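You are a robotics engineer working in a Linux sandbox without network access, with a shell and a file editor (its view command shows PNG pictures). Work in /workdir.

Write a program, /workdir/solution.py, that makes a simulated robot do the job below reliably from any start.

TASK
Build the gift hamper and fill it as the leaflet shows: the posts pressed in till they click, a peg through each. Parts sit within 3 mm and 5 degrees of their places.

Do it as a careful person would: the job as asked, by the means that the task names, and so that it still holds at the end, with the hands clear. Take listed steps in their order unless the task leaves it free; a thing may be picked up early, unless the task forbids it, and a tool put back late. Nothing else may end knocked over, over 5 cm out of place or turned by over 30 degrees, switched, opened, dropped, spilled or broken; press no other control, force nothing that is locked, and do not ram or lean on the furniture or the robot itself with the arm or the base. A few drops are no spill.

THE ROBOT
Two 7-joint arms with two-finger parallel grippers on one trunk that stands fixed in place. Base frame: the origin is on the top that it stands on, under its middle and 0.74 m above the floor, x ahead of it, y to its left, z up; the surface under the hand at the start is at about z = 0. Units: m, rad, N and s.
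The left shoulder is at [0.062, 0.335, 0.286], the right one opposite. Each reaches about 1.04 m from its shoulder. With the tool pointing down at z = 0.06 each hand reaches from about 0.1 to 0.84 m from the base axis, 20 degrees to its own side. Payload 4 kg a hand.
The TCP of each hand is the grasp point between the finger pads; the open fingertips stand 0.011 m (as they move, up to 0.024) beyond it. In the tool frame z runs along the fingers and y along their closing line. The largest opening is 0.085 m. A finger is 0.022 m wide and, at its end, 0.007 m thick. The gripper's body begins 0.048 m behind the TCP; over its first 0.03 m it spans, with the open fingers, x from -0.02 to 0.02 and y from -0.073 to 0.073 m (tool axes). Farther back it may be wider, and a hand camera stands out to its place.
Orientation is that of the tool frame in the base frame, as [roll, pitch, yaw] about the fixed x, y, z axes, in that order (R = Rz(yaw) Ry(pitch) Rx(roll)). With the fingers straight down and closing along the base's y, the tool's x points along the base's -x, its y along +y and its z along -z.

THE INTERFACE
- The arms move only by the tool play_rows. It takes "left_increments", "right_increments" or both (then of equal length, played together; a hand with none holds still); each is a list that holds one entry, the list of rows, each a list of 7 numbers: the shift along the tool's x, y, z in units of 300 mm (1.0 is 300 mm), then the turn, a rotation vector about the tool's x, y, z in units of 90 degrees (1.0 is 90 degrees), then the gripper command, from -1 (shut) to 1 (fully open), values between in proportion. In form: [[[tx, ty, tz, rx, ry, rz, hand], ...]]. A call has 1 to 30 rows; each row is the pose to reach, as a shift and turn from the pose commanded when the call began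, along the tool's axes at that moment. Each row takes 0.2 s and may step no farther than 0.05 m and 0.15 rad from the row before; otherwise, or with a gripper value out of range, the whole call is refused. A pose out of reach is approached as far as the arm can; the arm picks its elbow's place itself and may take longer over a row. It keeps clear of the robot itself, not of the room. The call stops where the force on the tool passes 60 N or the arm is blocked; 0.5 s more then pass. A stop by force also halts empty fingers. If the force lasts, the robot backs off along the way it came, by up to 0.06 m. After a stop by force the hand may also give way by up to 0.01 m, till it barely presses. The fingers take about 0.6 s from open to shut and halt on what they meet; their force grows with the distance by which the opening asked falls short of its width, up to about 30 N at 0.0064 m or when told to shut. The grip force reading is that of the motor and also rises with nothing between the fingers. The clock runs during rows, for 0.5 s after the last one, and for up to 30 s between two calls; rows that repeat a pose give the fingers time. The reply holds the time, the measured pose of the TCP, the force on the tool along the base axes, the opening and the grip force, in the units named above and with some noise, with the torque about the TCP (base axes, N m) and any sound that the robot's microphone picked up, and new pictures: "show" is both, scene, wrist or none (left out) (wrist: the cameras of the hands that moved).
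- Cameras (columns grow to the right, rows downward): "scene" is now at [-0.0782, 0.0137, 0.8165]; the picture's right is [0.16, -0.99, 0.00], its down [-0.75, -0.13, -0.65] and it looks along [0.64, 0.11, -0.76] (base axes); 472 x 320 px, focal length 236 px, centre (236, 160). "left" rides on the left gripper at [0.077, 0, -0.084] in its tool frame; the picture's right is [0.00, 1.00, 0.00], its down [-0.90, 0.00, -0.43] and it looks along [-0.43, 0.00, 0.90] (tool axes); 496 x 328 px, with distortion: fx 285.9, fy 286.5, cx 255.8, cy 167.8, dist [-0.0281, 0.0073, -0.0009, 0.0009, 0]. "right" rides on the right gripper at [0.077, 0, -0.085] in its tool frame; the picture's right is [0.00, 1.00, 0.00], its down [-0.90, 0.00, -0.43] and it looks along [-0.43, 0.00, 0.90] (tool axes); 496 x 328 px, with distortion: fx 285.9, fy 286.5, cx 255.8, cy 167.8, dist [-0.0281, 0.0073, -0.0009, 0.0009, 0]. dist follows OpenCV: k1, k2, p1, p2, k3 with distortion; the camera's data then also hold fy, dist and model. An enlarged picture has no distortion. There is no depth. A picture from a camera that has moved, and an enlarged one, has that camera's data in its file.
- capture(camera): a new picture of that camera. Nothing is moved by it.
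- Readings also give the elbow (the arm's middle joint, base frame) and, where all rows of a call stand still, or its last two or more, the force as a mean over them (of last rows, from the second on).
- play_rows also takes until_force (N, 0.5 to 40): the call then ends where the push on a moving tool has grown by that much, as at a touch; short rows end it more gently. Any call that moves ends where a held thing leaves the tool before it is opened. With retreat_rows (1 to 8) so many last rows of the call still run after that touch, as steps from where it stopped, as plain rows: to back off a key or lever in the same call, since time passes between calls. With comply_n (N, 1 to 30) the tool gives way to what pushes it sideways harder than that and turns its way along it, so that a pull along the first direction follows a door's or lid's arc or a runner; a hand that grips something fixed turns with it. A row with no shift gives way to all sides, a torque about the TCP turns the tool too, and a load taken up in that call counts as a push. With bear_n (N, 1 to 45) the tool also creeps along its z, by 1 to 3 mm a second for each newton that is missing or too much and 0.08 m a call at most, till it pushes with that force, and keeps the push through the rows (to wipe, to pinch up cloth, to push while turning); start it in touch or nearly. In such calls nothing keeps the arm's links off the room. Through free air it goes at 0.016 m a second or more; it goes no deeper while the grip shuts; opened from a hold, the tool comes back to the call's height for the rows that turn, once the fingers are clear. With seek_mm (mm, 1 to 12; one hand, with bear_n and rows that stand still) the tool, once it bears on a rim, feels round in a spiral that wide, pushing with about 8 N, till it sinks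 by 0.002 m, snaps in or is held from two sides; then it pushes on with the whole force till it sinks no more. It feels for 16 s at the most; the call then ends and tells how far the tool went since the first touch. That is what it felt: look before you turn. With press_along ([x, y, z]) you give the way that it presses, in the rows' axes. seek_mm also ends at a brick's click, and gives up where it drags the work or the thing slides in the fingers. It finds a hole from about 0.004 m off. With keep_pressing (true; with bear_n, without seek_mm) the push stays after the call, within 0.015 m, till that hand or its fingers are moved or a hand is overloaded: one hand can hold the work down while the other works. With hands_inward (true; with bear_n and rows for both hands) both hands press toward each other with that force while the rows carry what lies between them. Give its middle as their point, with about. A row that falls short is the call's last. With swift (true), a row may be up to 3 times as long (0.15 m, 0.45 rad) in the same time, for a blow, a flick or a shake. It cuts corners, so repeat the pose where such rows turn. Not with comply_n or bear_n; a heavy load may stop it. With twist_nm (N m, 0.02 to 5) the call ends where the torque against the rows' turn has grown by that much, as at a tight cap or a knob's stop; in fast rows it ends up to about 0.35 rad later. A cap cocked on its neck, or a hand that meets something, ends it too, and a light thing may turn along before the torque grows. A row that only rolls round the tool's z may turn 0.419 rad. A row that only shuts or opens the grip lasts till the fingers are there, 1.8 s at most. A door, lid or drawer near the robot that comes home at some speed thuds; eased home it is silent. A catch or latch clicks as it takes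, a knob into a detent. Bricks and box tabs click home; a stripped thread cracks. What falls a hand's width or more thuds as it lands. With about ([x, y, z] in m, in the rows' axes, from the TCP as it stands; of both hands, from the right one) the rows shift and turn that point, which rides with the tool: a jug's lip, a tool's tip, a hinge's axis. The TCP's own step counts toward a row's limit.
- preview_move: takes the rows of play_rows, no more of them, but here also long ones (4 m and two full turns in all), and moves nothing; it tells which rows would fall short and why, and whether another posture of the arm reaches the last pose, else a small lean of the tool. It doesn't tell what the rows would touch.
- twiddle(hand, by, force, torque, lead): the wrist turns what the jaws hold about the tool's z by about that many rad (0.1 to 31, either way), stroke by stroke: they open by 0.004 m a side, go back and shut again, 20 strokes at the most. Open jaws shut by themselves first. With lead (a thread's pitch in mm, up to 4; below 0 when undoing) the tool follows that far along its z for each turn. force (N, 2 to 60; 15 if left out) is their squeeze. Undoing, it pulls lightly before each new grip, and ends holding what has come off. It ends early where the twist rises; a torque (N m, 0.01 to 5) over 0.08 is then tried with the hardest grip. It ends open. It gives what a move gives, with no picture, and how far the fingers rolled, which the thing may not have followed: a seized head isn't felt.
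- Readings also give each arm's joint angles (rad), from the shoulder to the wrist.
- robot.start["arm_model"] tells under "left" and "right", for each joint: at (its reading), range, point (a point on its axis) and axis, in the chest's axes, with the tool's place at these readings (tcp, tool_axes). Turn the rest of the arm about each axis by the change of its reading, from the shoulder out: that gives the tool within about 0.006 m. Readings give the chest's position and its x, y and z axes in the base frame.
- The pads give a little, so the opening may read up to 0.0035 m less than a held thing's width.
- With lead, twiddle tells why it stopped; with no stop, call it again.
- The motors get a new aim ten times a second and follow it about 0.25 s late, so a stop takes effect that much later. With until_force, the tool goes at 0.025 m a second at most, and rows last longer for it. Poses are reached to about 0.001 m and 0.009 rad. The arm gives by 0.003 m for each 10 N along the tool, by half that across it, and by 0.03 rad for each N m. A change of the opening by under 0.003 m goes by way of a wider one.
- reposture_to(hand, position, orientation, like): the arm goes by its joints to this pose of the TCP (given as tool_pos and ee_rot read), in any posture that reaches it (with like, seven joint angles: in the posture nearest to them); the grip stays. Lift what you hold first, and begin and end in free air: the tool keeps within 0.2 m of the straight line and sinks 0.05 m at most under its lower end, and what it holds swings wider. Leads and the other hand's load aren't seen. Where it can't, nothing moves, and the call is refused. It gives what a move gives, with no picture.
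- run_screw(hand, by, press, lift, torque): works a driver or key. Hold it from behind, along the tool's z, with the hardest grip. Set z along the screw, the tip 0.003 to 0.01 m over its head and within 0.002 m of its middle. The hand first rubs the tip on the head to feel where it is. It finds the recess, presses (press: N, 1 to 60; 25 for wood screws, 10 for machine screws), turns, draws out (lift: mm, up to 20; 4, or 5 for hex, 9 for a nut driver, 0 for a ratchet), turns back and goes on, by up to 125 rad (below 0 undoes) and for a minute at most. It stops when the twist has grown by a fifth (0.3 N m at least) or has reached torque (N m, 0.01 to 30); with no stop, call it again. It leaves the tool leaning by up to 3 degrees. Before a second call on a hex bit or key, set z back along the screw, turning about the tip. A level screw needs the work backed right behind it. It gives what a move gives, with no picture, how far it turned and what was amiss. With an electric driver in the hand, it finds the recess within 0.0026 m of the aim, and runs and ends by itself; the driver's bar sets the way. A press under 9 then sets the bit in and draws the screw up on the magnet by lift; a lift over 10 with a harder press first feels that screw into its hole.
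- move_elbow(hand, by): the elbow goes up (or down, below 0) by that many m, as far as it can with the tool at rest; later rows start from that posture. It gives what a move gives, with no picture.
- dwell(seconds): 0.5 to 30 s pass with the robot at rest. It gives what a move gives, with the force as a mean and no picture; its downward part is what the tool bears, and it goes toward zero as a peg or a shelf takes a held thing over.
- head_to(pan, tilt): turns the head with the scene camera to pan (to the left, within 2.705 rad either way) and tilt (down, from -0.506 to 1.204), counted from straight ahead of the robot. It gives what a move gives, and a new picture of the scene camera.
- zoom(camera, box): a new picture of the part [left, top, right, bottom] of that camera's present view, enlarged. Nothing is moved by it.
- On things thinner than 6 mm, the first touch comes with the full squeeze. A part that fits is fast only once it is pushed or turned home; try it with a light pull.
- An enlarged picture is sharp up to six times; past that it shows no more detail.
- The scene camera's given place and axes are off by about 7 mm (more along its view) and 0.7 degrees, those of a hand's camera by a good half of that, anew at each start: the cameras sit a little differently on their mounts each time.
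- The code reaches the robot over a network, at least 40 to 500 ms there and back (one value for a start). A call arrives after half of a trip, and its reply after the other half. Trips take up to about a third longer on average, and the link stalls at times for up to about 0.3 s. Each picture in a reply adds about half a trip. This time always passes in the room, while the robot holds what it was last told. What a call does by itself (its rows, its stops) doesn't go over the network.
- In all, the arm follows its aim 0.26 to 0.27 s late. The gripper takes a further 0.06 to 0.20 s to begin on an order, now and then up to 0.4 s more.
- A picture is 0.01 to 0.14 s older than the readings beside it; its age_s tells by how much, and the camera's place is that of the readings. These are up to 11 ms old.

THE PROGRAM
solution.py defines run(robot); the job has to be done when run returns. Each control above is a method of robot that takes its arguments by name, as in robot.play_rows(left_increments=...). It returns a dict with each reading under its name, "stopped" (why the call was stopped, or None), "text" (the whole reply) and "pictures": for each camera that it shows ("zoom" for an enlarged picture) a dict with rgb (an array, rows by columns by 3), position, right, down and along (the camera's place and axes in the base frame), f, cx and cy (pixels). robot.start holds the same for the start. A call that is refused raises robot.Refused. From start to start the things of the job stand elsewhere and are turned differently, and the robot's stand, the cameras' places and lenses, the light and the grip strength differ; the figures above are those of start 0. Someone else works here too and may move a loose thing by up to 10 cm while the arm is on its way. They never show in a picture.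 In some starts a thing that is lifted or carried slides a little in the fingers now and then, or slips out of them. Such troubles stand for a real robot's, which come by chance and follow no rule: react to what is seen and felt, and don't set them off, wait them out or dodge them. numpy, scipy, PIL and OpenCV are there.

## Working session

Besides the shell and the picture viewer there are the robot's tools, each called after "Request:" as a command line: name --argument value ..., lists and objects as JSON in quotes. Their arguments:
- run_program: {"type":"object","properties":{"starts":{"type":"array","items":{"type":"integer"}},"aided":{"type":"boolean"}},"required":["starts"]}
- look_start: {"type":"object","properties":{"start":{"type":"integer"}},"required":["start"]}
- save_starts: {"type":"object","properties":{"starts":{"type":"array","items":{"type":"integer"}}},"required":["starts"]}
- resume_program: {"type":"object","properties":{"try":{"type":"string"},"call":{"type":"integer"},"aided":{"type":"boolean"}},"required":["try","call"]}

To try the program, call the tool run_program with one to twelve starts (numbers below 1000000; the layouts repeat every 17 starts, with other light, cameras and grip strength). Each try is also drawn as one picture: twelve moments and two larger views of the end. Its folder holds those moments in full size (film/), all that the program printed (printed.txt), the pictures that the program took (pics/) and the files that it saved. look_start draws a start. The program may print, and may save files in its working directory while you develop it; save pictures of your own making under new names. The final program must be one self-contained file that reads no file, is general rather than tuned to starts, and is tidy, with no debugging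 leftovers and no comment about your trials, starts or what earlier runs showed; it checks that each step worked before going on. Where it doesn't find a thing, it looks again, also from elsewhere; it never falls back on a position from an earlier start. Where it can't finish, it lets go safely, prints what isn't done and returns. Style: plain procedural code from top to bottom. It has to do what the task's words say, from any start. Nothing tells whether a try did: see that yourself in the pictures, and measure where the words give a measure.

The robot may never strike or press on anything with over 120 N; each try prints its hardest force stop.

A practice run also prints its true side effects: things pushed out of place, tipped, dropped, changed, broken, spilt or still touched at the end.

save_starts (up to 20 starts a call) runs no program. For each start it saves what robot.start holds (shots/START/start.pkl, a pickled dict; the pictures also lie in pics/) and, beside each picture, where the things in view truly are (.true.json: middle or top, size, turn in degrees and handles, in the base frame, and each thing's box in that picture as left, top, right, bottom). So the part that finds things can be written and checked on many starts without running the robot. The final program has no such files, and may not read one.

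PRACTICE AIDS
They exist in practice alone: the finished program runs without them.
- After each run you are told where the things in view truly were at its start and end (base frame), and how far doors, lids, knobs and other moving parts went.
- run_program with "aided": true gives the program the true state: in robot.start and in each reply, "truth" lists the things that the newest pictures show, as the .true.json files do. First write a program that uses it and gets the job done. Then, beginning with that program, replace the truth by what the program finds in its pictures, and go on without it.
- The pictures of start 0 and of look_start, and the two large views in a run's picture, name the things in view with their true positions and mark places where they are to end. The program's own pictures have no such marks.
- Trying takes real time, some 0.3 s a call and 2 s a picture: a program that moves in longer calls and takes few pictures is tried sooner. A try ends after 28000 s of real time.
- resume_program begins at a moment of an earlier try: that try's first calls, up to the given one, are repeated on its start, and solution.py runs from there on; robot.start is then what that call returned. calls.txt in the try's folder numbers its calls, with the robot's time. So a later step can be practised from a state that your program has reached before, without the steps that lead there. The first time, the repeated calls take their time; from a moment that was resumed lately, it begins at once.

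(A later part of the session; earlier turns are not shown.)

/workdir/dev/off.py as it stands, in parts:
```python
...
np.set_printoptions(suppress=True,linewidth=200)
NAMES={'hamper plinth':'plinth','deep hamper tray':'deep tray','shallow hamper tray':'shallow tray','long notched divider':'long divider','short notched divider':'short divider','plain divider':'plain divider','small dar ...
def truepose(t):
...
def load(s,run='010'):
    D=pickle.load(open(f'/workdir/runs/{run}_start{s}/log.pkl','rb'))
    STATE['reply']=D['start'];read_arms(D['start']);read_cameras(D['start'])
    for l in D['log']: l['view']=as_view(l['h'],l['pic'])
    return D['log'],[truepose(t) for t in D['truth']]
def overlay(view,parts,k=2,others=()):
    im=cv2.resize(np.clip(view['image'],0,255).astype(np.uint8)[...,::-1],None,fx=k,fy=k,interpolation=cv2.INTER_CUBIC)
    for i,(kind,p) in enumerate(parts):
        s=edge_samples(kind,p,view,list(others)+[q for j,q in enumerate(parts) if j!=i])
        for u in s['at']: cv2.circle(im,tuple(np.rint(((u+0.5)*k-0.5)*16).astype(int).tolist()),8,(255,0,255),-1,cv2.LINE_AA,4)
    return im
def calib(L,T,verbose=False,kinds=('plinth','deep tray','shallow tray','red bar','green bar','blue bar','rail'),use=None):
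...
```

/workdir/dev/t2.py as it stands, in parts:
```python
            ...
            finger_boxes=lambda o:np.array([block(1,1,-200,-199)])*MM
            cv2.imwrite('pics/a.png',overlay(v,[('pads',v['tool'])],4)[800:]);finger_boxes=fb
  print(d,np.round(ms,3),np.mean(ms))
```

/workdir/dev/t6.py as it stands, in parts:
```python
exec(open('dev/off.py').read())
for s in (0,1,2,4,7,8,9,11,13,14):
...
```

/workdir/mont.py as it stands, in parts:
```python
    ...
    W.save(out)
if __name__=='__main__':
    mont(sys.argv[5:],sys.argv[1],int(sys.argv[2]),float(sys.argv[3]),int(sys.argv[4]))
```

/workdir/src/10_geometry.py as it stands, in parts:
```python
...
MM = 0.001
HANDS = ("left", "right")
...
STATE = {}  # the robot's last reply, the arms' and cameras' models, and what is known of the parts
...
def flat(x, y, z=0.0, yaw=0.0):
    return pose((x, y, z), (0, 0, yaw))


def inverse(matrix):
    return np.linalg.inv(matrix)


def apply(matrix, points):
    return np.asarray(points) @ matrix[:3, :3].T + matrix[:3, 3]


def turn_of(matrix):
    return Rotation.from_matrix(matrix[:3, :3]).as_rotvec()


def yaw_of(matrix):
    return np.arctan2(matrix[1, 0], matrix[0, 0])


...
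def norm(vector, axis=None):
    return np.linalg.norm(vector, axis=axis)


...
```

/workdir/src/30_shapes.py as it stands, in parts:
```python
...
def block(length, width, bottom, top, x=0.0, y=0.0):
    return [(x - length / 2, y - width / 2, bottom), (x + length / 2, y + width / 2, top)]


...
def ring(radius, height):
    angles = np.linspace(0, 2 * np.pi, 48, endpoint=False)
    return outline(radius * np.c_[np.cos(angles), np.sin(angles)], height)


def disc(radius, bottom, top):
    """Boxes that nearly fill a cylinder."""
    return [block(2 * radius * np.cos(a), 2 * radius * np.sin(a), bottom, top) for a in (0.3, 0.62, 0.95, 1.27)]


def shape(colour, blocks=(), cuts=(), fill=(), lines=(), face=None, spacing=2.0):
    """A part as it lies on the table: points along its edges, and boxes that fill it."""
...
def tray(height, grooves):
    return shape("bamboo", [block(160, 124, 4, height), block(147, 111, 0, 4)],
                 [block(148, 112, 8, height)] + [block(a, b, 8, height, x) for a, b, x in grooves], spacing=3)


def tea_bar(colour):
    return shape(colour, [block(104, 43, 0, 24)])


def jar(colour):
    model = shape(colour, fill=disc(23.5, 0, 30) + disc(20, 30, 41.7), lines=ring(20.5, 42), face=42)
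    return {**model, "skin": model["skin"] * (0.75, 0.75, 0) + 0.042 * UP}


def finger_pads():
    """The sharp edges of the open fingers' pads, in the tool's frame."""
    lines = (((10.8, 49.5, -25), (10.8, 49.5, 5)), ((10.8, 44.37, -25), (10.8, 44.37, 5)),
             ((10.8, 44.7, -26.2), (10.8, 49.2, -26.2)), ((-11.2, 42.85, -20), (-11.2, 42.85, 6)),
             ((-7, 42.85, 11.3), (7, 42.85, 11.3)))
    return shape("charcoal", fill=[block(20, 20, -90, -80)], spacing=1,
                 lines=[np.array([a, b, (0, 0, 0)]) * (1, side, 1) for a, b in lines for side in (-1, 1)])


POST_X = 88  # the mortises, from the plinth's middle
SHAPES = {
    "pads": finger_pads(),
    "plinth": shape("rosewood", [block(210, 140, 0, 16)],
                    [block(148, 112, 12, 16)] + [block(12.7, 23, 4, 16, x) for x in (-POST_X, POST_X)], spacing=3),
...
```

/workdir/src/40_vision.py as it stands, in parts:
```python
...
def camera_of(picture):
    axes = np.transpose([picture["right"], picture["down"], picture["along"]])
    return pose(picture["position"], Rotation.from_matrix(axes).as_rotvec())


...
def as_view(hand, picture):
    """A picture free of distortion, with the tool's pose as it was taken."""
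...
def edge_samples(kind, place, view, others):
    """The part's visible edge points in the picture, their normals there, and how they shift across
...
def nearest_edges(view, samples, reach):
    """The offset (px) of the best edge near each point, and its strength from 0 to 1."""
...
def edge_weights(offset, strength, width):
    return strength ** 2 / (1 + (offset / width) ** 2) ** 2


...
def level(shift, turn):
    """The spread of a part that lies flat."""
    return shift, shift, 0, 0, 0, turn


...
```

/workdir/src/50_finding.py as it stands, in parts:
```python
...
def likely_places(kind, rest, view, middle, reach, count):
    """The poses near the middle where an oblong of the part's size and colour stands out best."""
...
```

```bash
cd /workdir && cat > dev/prep.py <<'E'
exec(open('dev/off.py').read())
# calibrated views and part poses for the dimension fits
OUT=[]
for s in (0,1,2,4,7,8,9,11,13,14):
    L,T=load(s);V=[l['view'] for l in L]
    if s==0:
        for l in pickle.load(open('runs/007_start0/log.pkl','rb')): V.append(as_view(l['h'],l['pic']))
    calib(L,T)
    P=[]
    for k,p in T:
        if not any(k==kk and norm((p-q)[:2,3])<.005 for kk,q in P): P.append((k,p))
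    d=[p for k,p in P if 'divider' in k];c=np.mean([p[:2,3] for p in d],0)
    P.append(('rack',flat(*c,0,yaw_of(d[0]))))
    v=V[3];e=eye(v);mid=(e[:3,3]-e[:3,2]*e[2,3]/e[2,2])[:2];C=[]
    for v in (V[1],V[3]):
      for p in likely_places('post',np.eye(4),v,np.array([.67,-.1]),0.1,5):
        for f in (0,np.pi):
            q,su=fit('post',p@flat(0,0,0,f),[v],level(.005,.06));C.append((su,q))
    C.sort(key=lambda c:-c[0]);got=[]
    for su,q in C:
        if len(got)<2 and all(norm((q-g)[:2,3])>.03 for g in got): got.append(q);print(s,round(su,2),q[:2,3].round(3),np.degrees(yaw_of(q)).round())
    P+=[('post',q) for q in got]
    for v in V: v.pop('shares',None)
    OUT.append((s,{h:dict(STATE[h]) for h in HANDS},V,P))
pickle.dump(OUT,open('dev/prep.pkl','wb'))
E
python3 dev/prep.py
cat > dev/dims.py <<'E'
exec(open('dev/off.py').read())
DATA=pickle.load(open('dev/prep.pkl','rb'))
def dims(kind,make,P,its=4,minscale=800,reach=3,show=None,tilt=.004):
    names=list(P);x=np.array([P[n] for n in names],float)
    for it in range(its):
        SHAPES[kind]=base=make(*x);dP=[]
        for i in range(len(x)):
            y=x.copy();y[i]+=0.001;m=make(*y)
            if len(m['points'])!=len(base['points']): y[i]-=0.002;m=make(*y)
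            dP.append((m['points']-base['points'])/(y[i]-x[i]) if len(m['points'])==len(base['points']) else 0*base['points'])
        H=np.eye(len(x))/3**2;g=np.zeros(len(x));n=0;sup=[];ims=[]
        for s,arms,V,parts in DATA:
            STATE.update(arms)
            for j,(k,p) in enumerate(parts):
                if k!=kind: continue
                others=parts[:j]+parts[j+1:]
                for v in V:
                    sm=edge_samples(kind,p,v,others)
                    if len(sm['at'])<.15*len(base['points']) or np.median(sm['scale'])<minscale: continue
                    sp=np.array((.002,.002,.0003,tilt,tilt,.02))
                    q,su=fit(kind,p,[v],sp,others);sm=edge_samples(kind,q,v,others)
                    if su<.3: continue
                    o,st=nearest_edges(v,sm,reach);w=edge_weights(o,st,1.5 if it<2 else .9)*.3
                    J=np.c_[np.transpose([(d[sm['index']]*sm['part'][:,:3]).sum(1) for d in dP]),sm['part']*sp]
                    off=inverse(q)@p
                    A=J.T@(J*w[:,None]);b=J.T@(o*w);m=len(x);A[m:,m:]+=np.eye(6);b[m:]+=np.r_[off[:3,3],turn_of(off)]/sp
                    K=A[:m,m:]@np.linalg.inv(A[m:,m:]);H+=A[:m,:m]-K@A[m:,:m];g+=b[:m]-K@b[m:];n+=1;sup.append(su)
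                    if show and it==its-1: ims.append((np.median(sm['scale']),v,q,others,arms))
        x+=np.linalg.solve(H,g)
    print(kind,n,'support',np.median(sup).round(2),*[f"{a}={b:.2f}±{c:.2f}" for a,b,c in zip(names,x,np.sqrt(np.diag(np.linalg.inv(H))))])
    if show:
        ims.sort(key=lambda t:-t[0]);o=[]
        for _,v,q,others,arms in ims[:show]:
            STATE.update(arms);o.append(overlay(v,[(kind,q)],2,others)[:640])
        return o
if __name__=='__main__':
    o=[]
    o+=dims('rack',lambda L,W,H,s,f:shape("charcoal",[block(L,W,0,H)],[block(L+2,s,f,H+1,0,y) for y in (-39,-13,13,39)],spacing=4),dict(L=128,W=102,H=17,s=7,f=5),6,600,4,1)
    o+=dims('post',lambda L,t,w,W,a,b,hx,hl,hw:shape("rosewood",[block(L,w,0,t),block(b-a,W,0,t,(a+b)/2)],[block(hl,hw,-1,t+1,hx)]),dict(L=186,t=12,w=22,W=33,a=-81,b=59,hx=78,hl=10.5,hw=10.5),5,800,4,2)
    o+=dims('rail',lambda L,W,H,x,a,b:shape("rosewood",[block(L,W,0,H)],[block(a,b,-1,H+1,s*x) for s in (-1,1)]),dict(L=220,W=34,H=14,x=88,a=13.6,b=23.4),4,600,3,1)
    o+=dims('plinth',lambda L,W,H,rl,rw,rz,x,a,b,mz:shape("rosewood",[block(L,W,0,H)],[block(rl,rw,rz,H+1)]+[block(a,b,mz,H+1,s*x) for s in (-1,1)],spacing=3),dict(L=210,W=140,H=16,rl=148,rw=112,rz=12,x=88,a=12.7,b=23,mz=4),4,800,3,1)
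    o+=dims('dark jar',lambda r,h:shape('red',fill=disc(23.5,0,30)+disc(20,30,41.5),lines=ring(r,h)),dict(r=20.5,h=42),4,800,3,1)
    cv2.imwrite('pics/a.png',np.vstack([np.hstack(o[i:i+2]) for i in range(0,6,2)]))
E
time python3 dev/dims.py
```

```text
0 0.94 [ 0.62 -0.11] 85.0
0 0.82 [ 0.713 -0.102] 92.0
1 0.94 [ 0.624 -0.067] 90.0
1 0.88 [ 0.703 -0.084] 99.0
2 0.95 [ 0.629 -0.101] 90.0
2 0.85 [ 0.714 -0.127] 83.0
4 0.94 [ 0.63  -0.103] 90.0
4 0.91 [ 0.685 -0.101] 92.0
7 0.94 [ 0.632 -0.074] 97.0
7 0.85 [ 0.701 -0.093] 85.0
8 0.94 [ 0.628 -0.117] 86.0
8 0.91 [ 0.691 -0.103] 91.0
9 0.94 [ 0.64  -0.088] 93.0
9 0.82 [ 0.695 -0.101] 90.0
11 0.95 [ 0.625 -0.109] 83.0
11 0.93 [ 0.703 -0.084] 94.0
13 0.94 [ 0.64 -0.11] 93.0
13 0.9 [ 0.696 -0.101] 90.0
14 0.95 [ 0.631 -0.103] 91.0
14 0.87 [ 0.706 -0.134] 83.0
rack 38 support 0.65 L=136.81±0.35 W=105.12±0.16 H=12.20±0.25 s=4.40±0.12 f=-0.04±3.00
post 84 support 0.91 L=186.21±0.15 t=11.25±0.08 w=21.97±0.06 W=33.92±0.04 a=-81.11±0.13 b=58.99±0.11 hx=78.16±0.10 hl=10.45±0.14 hw=9.95±0.14
rail 46 support 0.92 L=220.12±0.16 W=34.14±0.05 H=13.40±0.12 x=88.18±0.06 a=13.30±0.10 b=23.08±0.13
plinth 65 support 0.91 L=210.42±0.14 W=140.33±0.10 H=15.45±0.10 rl=148.65±0.12 rw=112.60±0.10 rz=12.00±3.00 x=88.22±0.08 a=12.53±0.11 b=22.66±0.18 mz=4.00±3.00
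dark jar 22 support 0.81 r=19.91±0.08 h=42.31±0.58
real	3m28.062s
user	5m28.639s
sys	0m0.490s
```

View /workdir/pics/a.png

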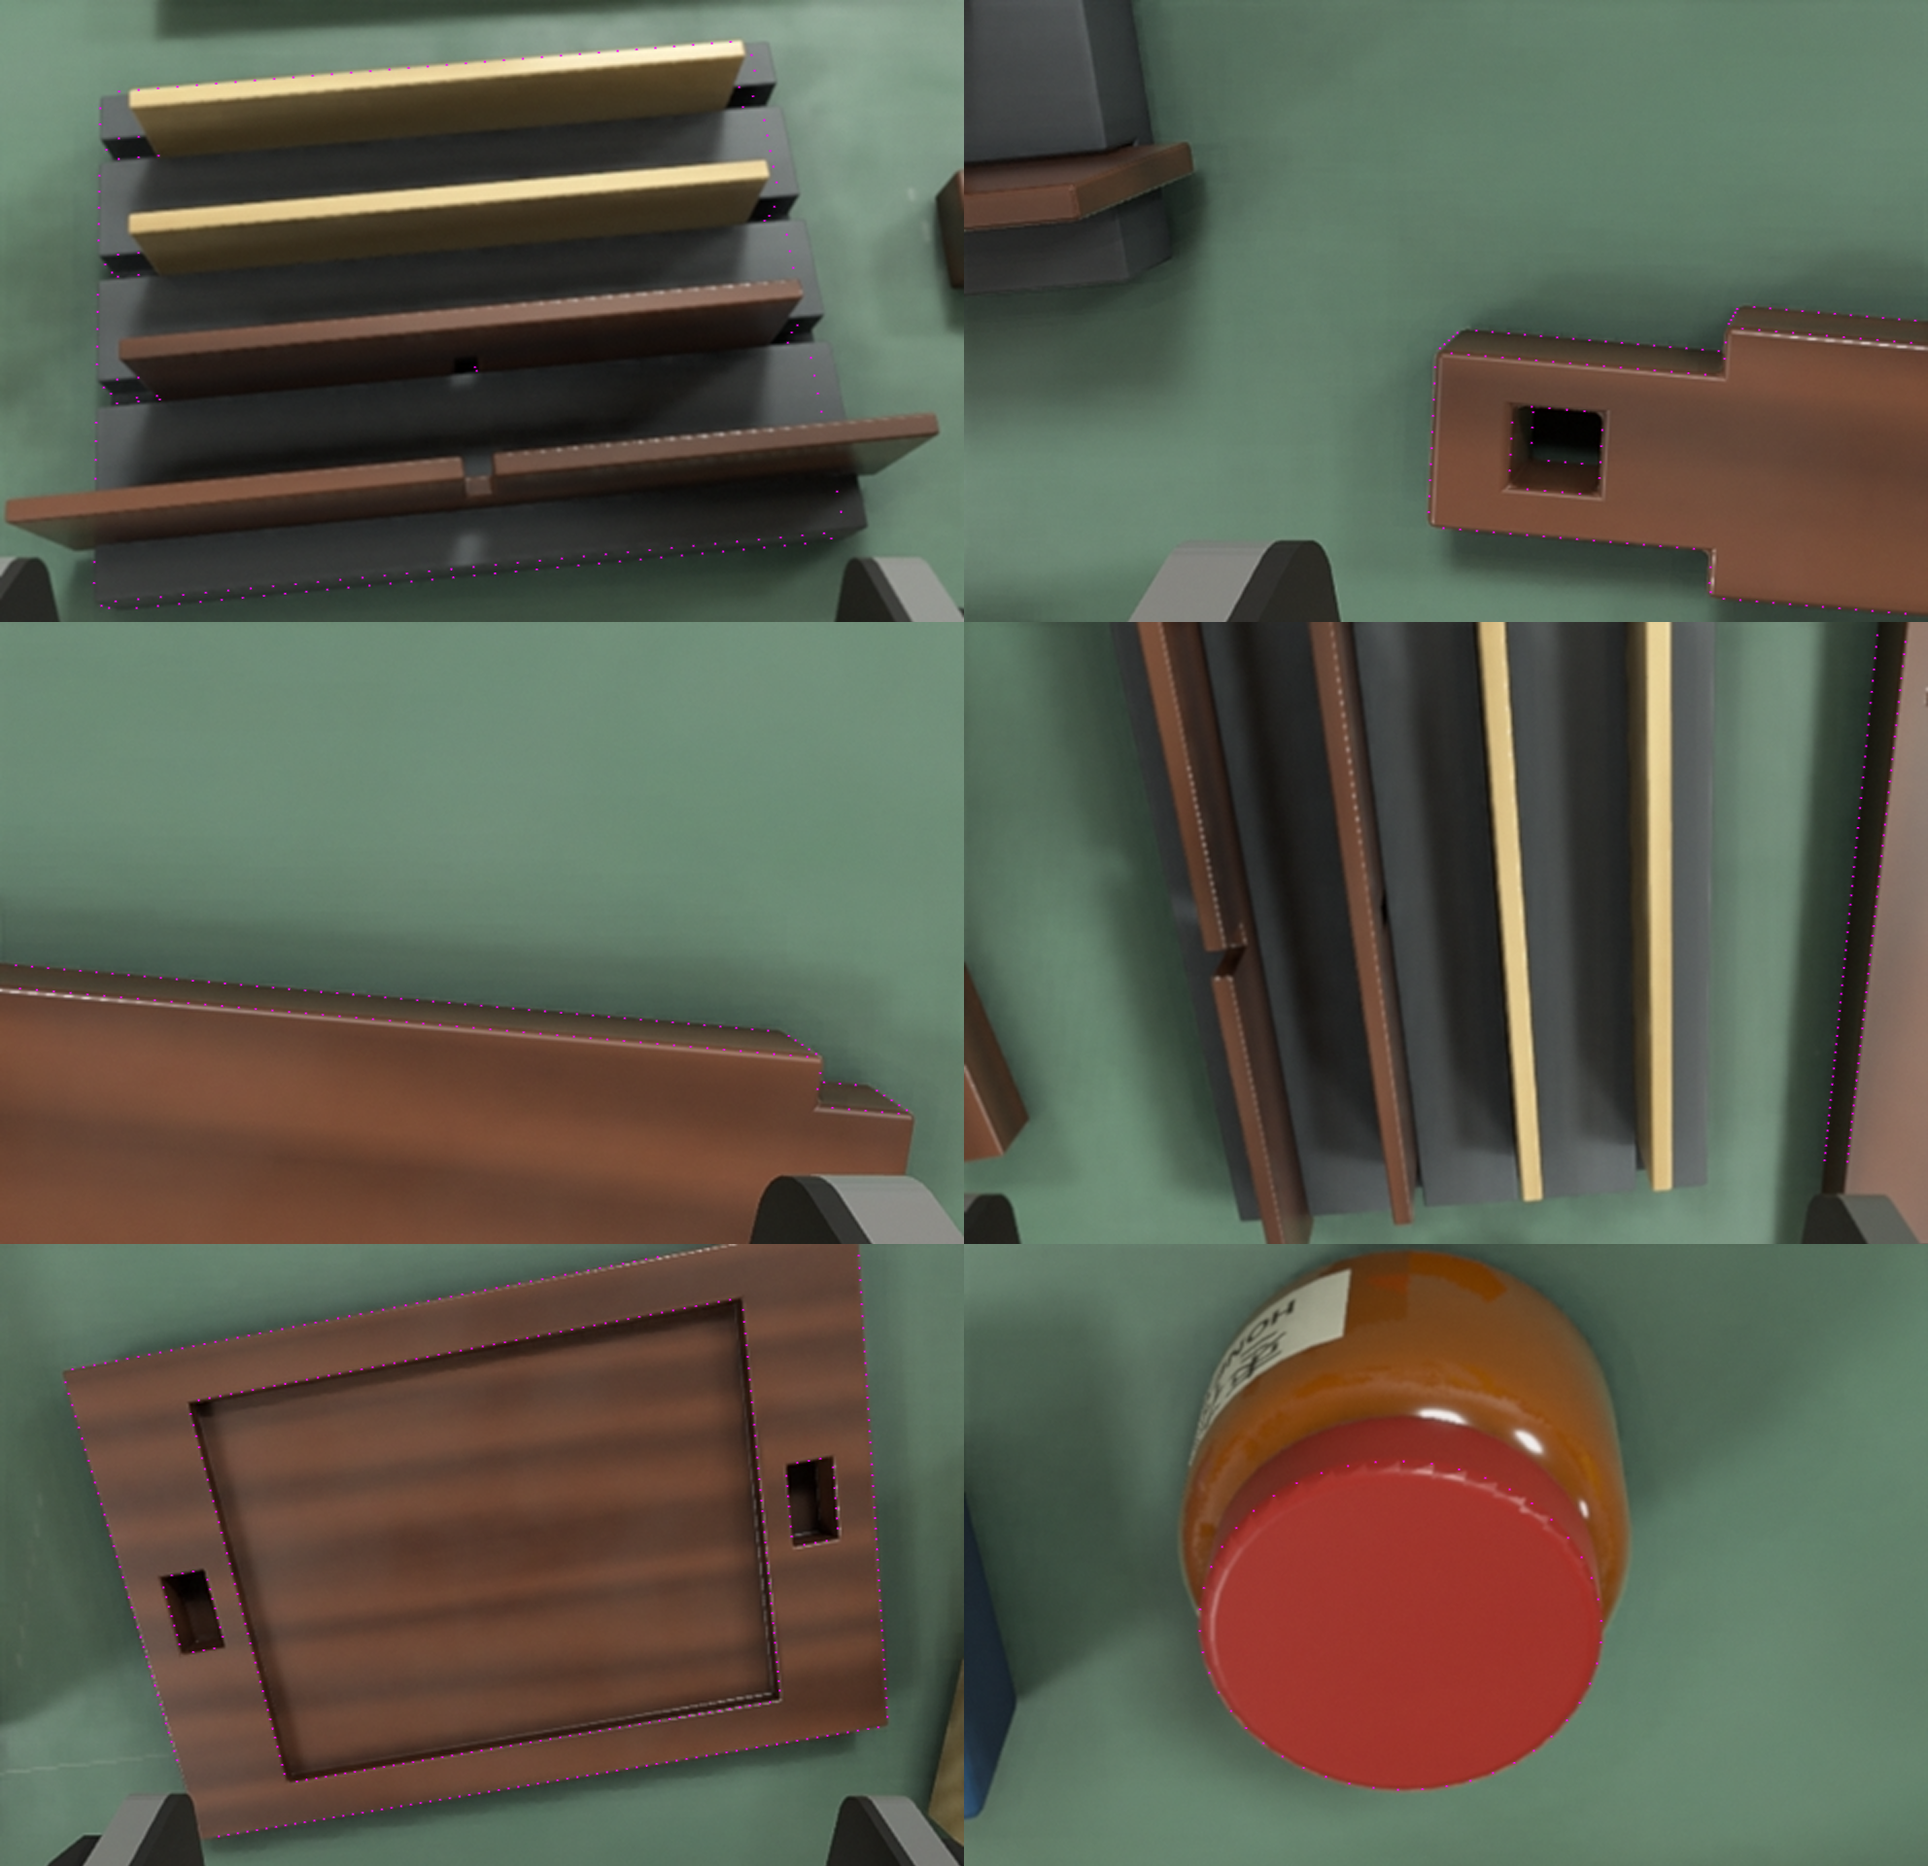

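```bash
cd /workdir && python3 - <<'E'
import cv2,numpy as np,json
exec(open('dev/off.py').read())
ims=[]
for s in (11,16):
    im=cv2.imread(f'shots/{s}/pics/000_scene.png')[130:290,30:430];im=cv2.resize(im,None,fx=3,fy=3,interpolation=cv2.INTER_CUBIC)
    for x in range(40,430,20): cv2.putText(im,str(x),((x-30)*3-10,12),0,.35,(0,255,255));im[14:,(x-30)*3+1][::8]=(0,255,255)
    for y in range(140,290,20): cv2.putText(im,str(y),(0,(y-130)*3+4),0,.35,(0,255,255));im[(y-130)*3+1,25::8]=(0,255,255)
    ims.append(im)
cv2.imwrite('pics/a.png',np.vstack(ims))
E
```

```text
(no output)
```

View /workdir/pics/a.png

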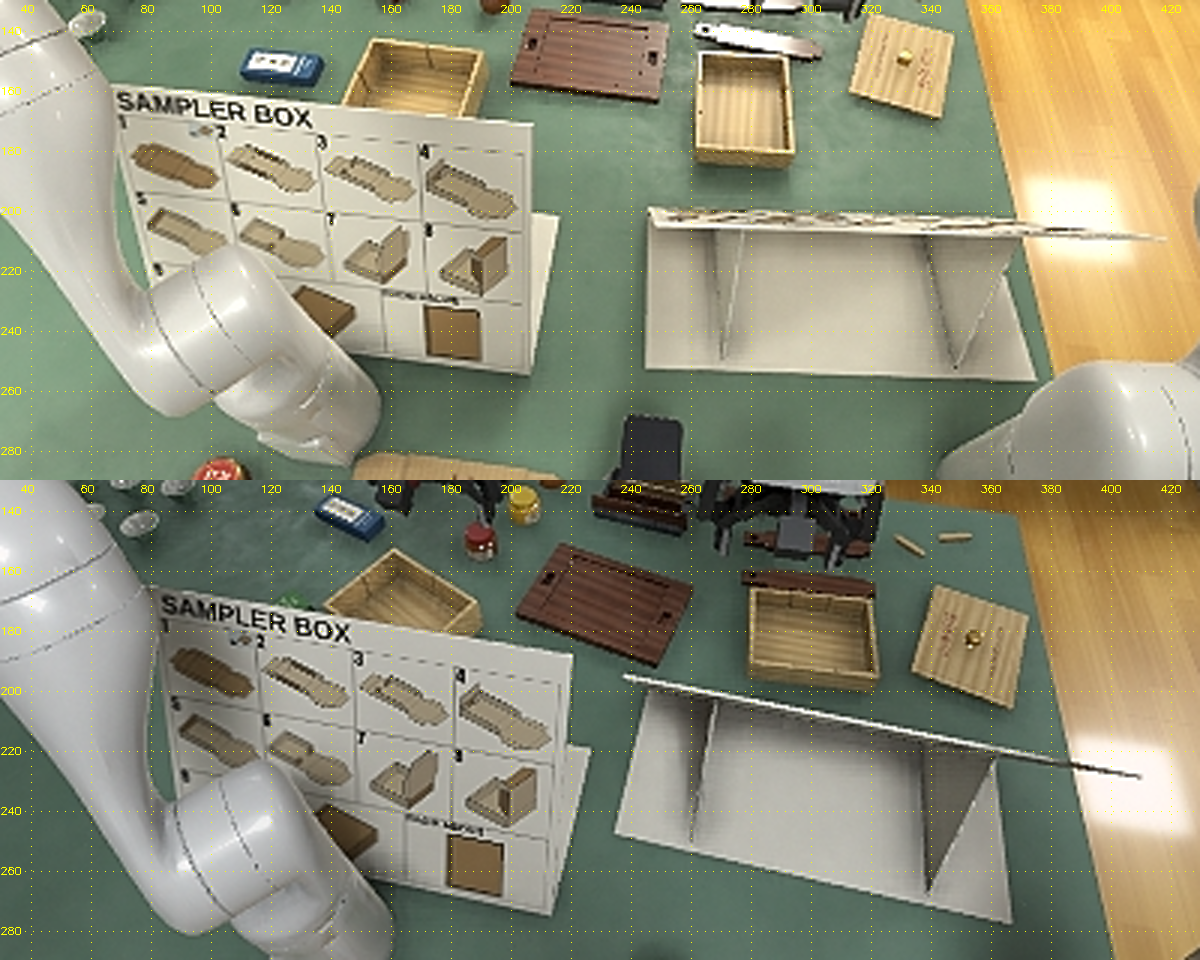

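```bash
cd /workdir && python3 - <<'E'
import json,numpy as np
def ray(s,u,v):
    c=json.load(open(f'shots/{s}/pics/000_scene.json'))
    return np.array(c['position']),np.array(c['along'])+np.array(c['right'])*(u-c['cx'])/c['f']+np.array(c['down'])*(v-c['cy'])/c['f']
def at(s,u,v,z):
    p,d=ray(s,u,v);return p+d*(z-p[2])/d[2]
np.set_printoptions(precision=3,suppress=True)
for s,base,top in ((11,[(206,254.5),(216,202),(245,252),(375,256),(246,205)],[(207,171),(67,158),(246,199),(418,209)]),(16,[(213.5,274.5),(226.5,219),(234.5,247),(367,277),(245,199)],[(220.5,188),(80,165),(237.5,195),(410,228.5)])):
    print(s,[at(s,*b,0.003) for b in base])
    for z in (.2,.23,.26,.29): P=[at(s,*t,z) for t in top];print('  ',z,*P,np.linalg.norm(P[0]-P[1]).round(3),np.linalg.norm(P[2]-P[3]).round(3))
E
```

```text
11 [array([0.137, 0.136, 0.003]), array([0.328, 0.136, 0.003]), array([0.161, 0.011, 0.003]), array([ 0.201, -0.407,  0.003]), array([0.33 , 0.025, 0.003])]
   0.2 [0.329 0.152 0.2  ] [0.323 0.607 0.2  ] [0.248 0.023 0.2  ] [ 0.277 -0.451  0.2  ] 0.456 0.475
   0.23 [0.309 0.145 0.23 ] [0.303 0.578 0.23 ] [0.232 0.022 0.23 ] [ 0.259 -0.429  0.23 ] 0.433 0.452
   0.26 [0.289 0.138 0.26 ] [0.283 0.549 0.26 ] [0.216 0.022 0.26 ] [ 0.242 -0.406  0.26 ] 0.411 0.428
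   0.29 [0.269 0.131 0.29 ] [0.264 0.52  0.29 ] [0.2   0.021 0.29 ] [ 0.224 -0.383  0.29 ] 0.389 0.405
16 [array([0.132, 0.129, 0.003]), array([0.326, 0.13 , 0.003]), array([0.23 , 0.081, 0.003]), array([ 0.217, -0.342,  0.003]), array([0.422, 0.078, 0.003])]
   0.2 [0.325 0.143 0.2  ] [0.325 0.617 0.2  ] [0.31  0.087 0.2  ] [ 0.295 -0.388  0.2  ] 0.474 0.475
   0.23 [0.305 0.137 0.23 ] [0.305 0.587 0.23 ] [0.291 0.084 0.23 ] [ 0.277 -0.368  0.23 ] 0.451 0.452
   0.26 [0.286 0.13  0.26 ] [0.286 0.558 0.26 ] [0.273 0.08  0.26 ] [ 0.259 -0.348  0.26 ] 0.428 0.429
   0.29 [0.266 0.124 0.29 ] [0.266 0.529 0.29 ] [0.254 0.077 0.29 ] [ 0.241 -0.329  0.29 ] 0.405 0.406
```

```bash
cd /workdir && cat > dev/t7.py <<'E'
exec(open('dev/off.py').read())
finger_boxes=lambda o:np.array([block(1,1,-200,-199)])*MM
W=213
def ln(a,b): return np.array([a,b,(0,0,0)],float)
# frame: origin at the board's foot, +x toward its back
SHAPES['stand']=shape('white',fill=[block(1,1,-9,-8)],spacing=8,lines=[ln((0,-W,3),(0,W,3)),ln((0,-W,3),(150,-W,262)),ln((0,W,3),(150,W,262)),ln((150,-W,262),(150,W,262)),ln((195,-W,3),(195,W,3)),ln((0,-W,3),(195,-W,3)),ln((0,W,3),(195,W,3))])
STATE['scene']={'mount':np.eye(4)};ims=[]
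for s in range(17):
    st=pickle.load(open(f'shots/{s}/start.pkl','rb'));pic=st['pictures']['scene']
    v=dict(hand='scene',image=pic['rgb'].astype(np.float32),f=pic['f'],middle=np.array([pic['cx'],pic['cy']])-.5,tool=camera_of(pic),opening=0.08)
    out=[]
    for g in (flat(.135,.35),flat(.38,-.16,0,np.pi)):
        c=[fit('stand',g@flat(dx,dy,0,a),[v],(.015,.015,.004,.008,.008,.05)) for dx in (-.03,0,.03) for dy in (-.03,.03) for a in (-.1,0,.1)]
        p,su=max(c,key=lambda c:c[1]);out.append(('stand',p))
        print(s,round(su,2),'top',apply(p,[(.15,-.213,.262),(.15,.213,.262)])[:,:2].round(2).tolist(),'foot',apply(p,[(0,-.213,0),(0,.213,0)])[:,0].round(2),end=' | ')
    print();ims.append(overlay(v,out,1)[110:310,30:440])
ims+=[ims[0]*0]
cv2.imwrite('pics/a.png',np.vstack([np.hstack(ims[i:i+3]) for i in range(0,18,3)]))
E
python3 dev/t7.py
```

```text
0 0.54 top [[0.28, 0.14], [0.28, 0.57]] foot [0.13 0.13] | 0 0.92 top [[0.22, 0.05], [0.22, -0.38]] foot [0.37 0.37] | 
1 0.67 top [[0.28, 0.14], [0.26, 0.57]] foot [0.12 0.11] | 1 0.95 top [[0.22, 0.09], [0.23, -0.33]] foot [0.37 0.37] | 
2 0.62 top [[0.27, 0.14], [0.27, 0.57]] foot [0.11 0.11] | 2 0.94 top [[0.15, 0.06], [0.25, -0.35]] foot [0.3 0.4] | 
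3 0.61 top [[0.27, 0.13], [0.26, 0.56]] foot [0.11 0.11] | 3 0.91 top [[0.15, 0.06], [0.22, -0.36]] foot [0.3  0.37] | 
4 0.55 top [[0.27, 0.13], [0.27, 0.56]] foot [0.12 0.12] | 4 0.97 top [[0.25, 0.08], [0.19, -0.34]] foot [0.4  0.33] | 
5 0.59 top [[0.27, 0.14], [0.28, 0.56]] foot [0.12 0.13] | 5 0.88 top [[0.17, 0.05], [0.24, -0.38]] foot [0.32 0.39] | 
6 0.53 top [[0.28, 0.14], [0.28, 0.56]] foot [0.13 0.12] | 6 0.91 top [[0.2, 0.08], [0.26, -0.34]] foot [0.34 0.41] | 
7 0.62 top [[0.26, 0.13], [0.26, 0.56]] foot [0.11 0.11] | 7 0.89 top [[0.19, 0.11], [0.21, -0.32]] foot [0.34 0.36] | 
8 0.61 top [[0.27, 0.13], [0.28, 0.56]] foot [0.12 0.13] | 8 0.88 top [[0.17, 0.03], [0.28, -0.38]] foot [0.32 0.43] | 
9 0.66 top [[0.28, 0.15], [0.28, 0.58]] foot [0.13 0.13] | 9 0.88 top [[0.26, 0.1], [0.29, -0.32]] foot [0.41 0.44] | 
10 0.64 top [[0.27, 0.13], [0.27, 0.56]] foot [0.12 0.12] | 10 0.9 top [[0.16, 0.1], [0.22, -0.32]] foot [0.31 0.37] | 
11 0.68 top [[0.29, 0.14], [0.29, 0.56]] foot [0.14 0.14] | 11 0.89 top [[0.2, 0.01], [0.24, -0.41]] foot [0.35 0.39] | 
12 0.65 top [[0.28, 0.13], [0.28, 0.56]] foot [0.12 0.13] | 12 0.91 top [[0.18, 0.07], [0.29, -0.34]] foot [0.32 0.44] | 
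13 0.5 top [[0.26, 0.15], [0.26, 0.57]] foot [0.11 0.11] | 13 0.89 top [[0.17, 0.03], [0.25, -0.39]] foot [0.31 0.4 ] | 
14 0.6 top [[0.28, 0.12], [0.28, 0.55]] foot [0.13 0.13] | 14 0.92 top [[0.25, 0.0], [0.26, -0.42]] foot [0.4  0.41] | 
15 0.6 top [[0.27, 0.13], [0.28, 0.55]] foot [0.12 0.13] | 15 0.94 top [[0.25, 0.11], [0.26, -0.31]] foot [0.4  0.41] | 
16 0.62 top [[0.28, 0.13], [0.28, 0.55]] foot [0.13 0.13] | 16 0.97 top [[0.27, 0.08], [0.25, -0.35]] foot [0.42 0.41] | 
```

```bash
cd /workdir
python3 - <<'E'
p='/workdir/src/30_shapes.py';s=open(p).read()
i=s.index('POST_X = 88')
s=s[:i]+'''def leaflet_stand():
    """A board that leans back from its foot, on a base plate."""
    foot, top, back = ([(x, y, z) for y in (-213, 213)] for x, z in ((0, 3), (150, 262), (195, 3)))
    lines = [foot, top, back, *zip(foot, top), *zip(foot, back)]
    steps = [[(0.57 * z - 10, -225, z), (160, 225, z + 38)] for z in range(0, 266, 38)]
    return shape("white", fill=steps + [block(215, 450, 0, 4, 97)], spacing=8,
                 lines=[np.array([a, b, (0, 0, 0)]) for a, b in lines])


POST_X = 88  # the mortises, from the plinth's middle
SHAPES = {
    "pads": finger_pads(),
    "stand": leaflet_stand(),
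    "rack": shape("charcoal", [block(140, 104, 0, 14)], [block(140, 5, 5, 14, 0, y) for y in (-39, -13, 13, 39)],
                  spacing=4),
    "plinth": shape("rosewood", [block(210, 140, 0, 16)],
                    [block(148.4, 112.4, 12, 16)] + [block(12.6, 22.6, 4, 16, x) for x in (-POST_X, POST_X)],
                    spacing=3),
    "deep tray": tray(59, [(154, 5, 0), (5, 118, 0)]),
    "shallow tray": tray(41, [(5, 118, -25.3), (5, 118, 25.3)]),
    "long divider": shape("rosewood", [block(153, 4, 0, 30)], [block(5, 4, 15, 30)]),
    "short divider": shape("rosewood", [block(117, 4, 0, 30)], [block(5, 4, 0, 15)]),
    "plain divider": shape("bamboo", [block(117, 4, 0, 25)]),
    "dark jar": jar("red"),
    "pale jar": jar("yellow"),
    "red bar": tea_bar("red"),
    "green bar": tea_bar("green"),
    "blue bar": tea_bar("blue"),
    "lid": shape("bamboo", [block(160, 124, 4, 9), block(147, 111, 0, 4)], fill=disc(9, 9, 29), face=9, spacing=3),
    "post": shape("rosewood", [block(186, 22, 0, 12), block(140, 34, 0, 12, -11)], [block(10.4, 10, 0, 12, 78.2)]),
    "rail": shape("rosewood", [block(220, 34, 0, 14)], [block(13.2, 23.2, 0, 14, x) for x in (-POST_X, POST_X)]),
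    "peg": shape("bamboo", [block(38, 9, 0, 9), block(50, 5, 2, 7)], spacing=1),
}
'''
s=s.replace("fill=disc(23.5, 0, 30) + disc(20, 30, 41.7), lines=ring(20.5, 42)","fill=disc(24, 0, 30) + disc(19.6, 30, 41.7), lines=ring(20, 42)")
open(p,'w').write(s)
E
cat > dev/t8.py <<'E'
exec(open('dev/dims.py').read().split("if __name__")[0])
o=[]
def mk(H,G):
    return lambda L,W,h,f,fl,l,w,gw,gd,gx:shape("bamboo",[block(L,W,f,h),block(147,111,0,f)],[block(l,w,fl,h+1)]+([block(l+2*gd,gw,fl,h+1),block(gw,w+2*gd,fl,h+1)] if G else [block(gw,w+2*gd,fl,h+1,s*gx) for s in (-1,1)]),spacing=3)
DATA[:]=DATA[:5]
o+=dims('deep tray',mk(59,1),dict(L=160,W=124,h=59,f=5,fl=9,l=148,w=112,gw=5,gd=3,gx=25),3,1000,4,1)
o+=dims('shallow tray',mk(41,0),dict(L=160,W=124,h=41,f=5,fl=9,l=148,w=112,gw=5,gd=3,gx=25.3),3,1000,4,1)
o+=dims('lid',lambda L,W,a,b:shape("bamboo",[block(L,W,a,b),block(147,111,0,a)],fill=disc(9,9,29),spacing=3),dict(L=160,W=124,a=4,b=9),4,800,4,1)
o+=dims('long divider',lambda L,t,h,n,nz:shape("rosewood",[block(L,t,0,h)],[block(n,t+1,nz,h+1)]),dict(L=153,t=4,h=30,n=5,nz=15),3,1000,3,1)
cv2.imwrite('pics/a.png',cv2.resize(np.vstack([np.hstack(o[i:i+2]) for i in range(0,4,2)]),None,fx=.75,fy=.75,interpolation=cv2.INTER_AREA))
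E
time python3 dev/t8.py
```

```text
deep tray 25 support 0.95 L=160.09±0.34 W=124.10±0.26 h=58.98±0.48 f=5.55±0.68 fl=9.00±3.00 l=148.04±0.32 w=112.02±0.24 gw=4.94±0.08 gd=2.98±0.14 gx=25.00±3.00
shallow tray 30 support 0.95 L=159.89±0.30 W=123.92±0.24 h=41.17±0.43 f=5.48±0.54 fl=9.00±3.00 l=147.82±0.28 w=111.93±0.22 gw=4.92±0.10 gd=2.95±0.13 gx=25.25±0.07
lid 13 support 0.88 L=160.98±0.34 W=124.93±0.28 a=9.31±0.35 b=10.34±0.38
long divider 14 support 0.9 L=152.53±0.47 t=4.05±0.06 h=29.97±0.51 n=4.73±0.21 nz=14.49±0.91
real	1m10.250s
user	1m34.783s
sys	0m0.554s
```

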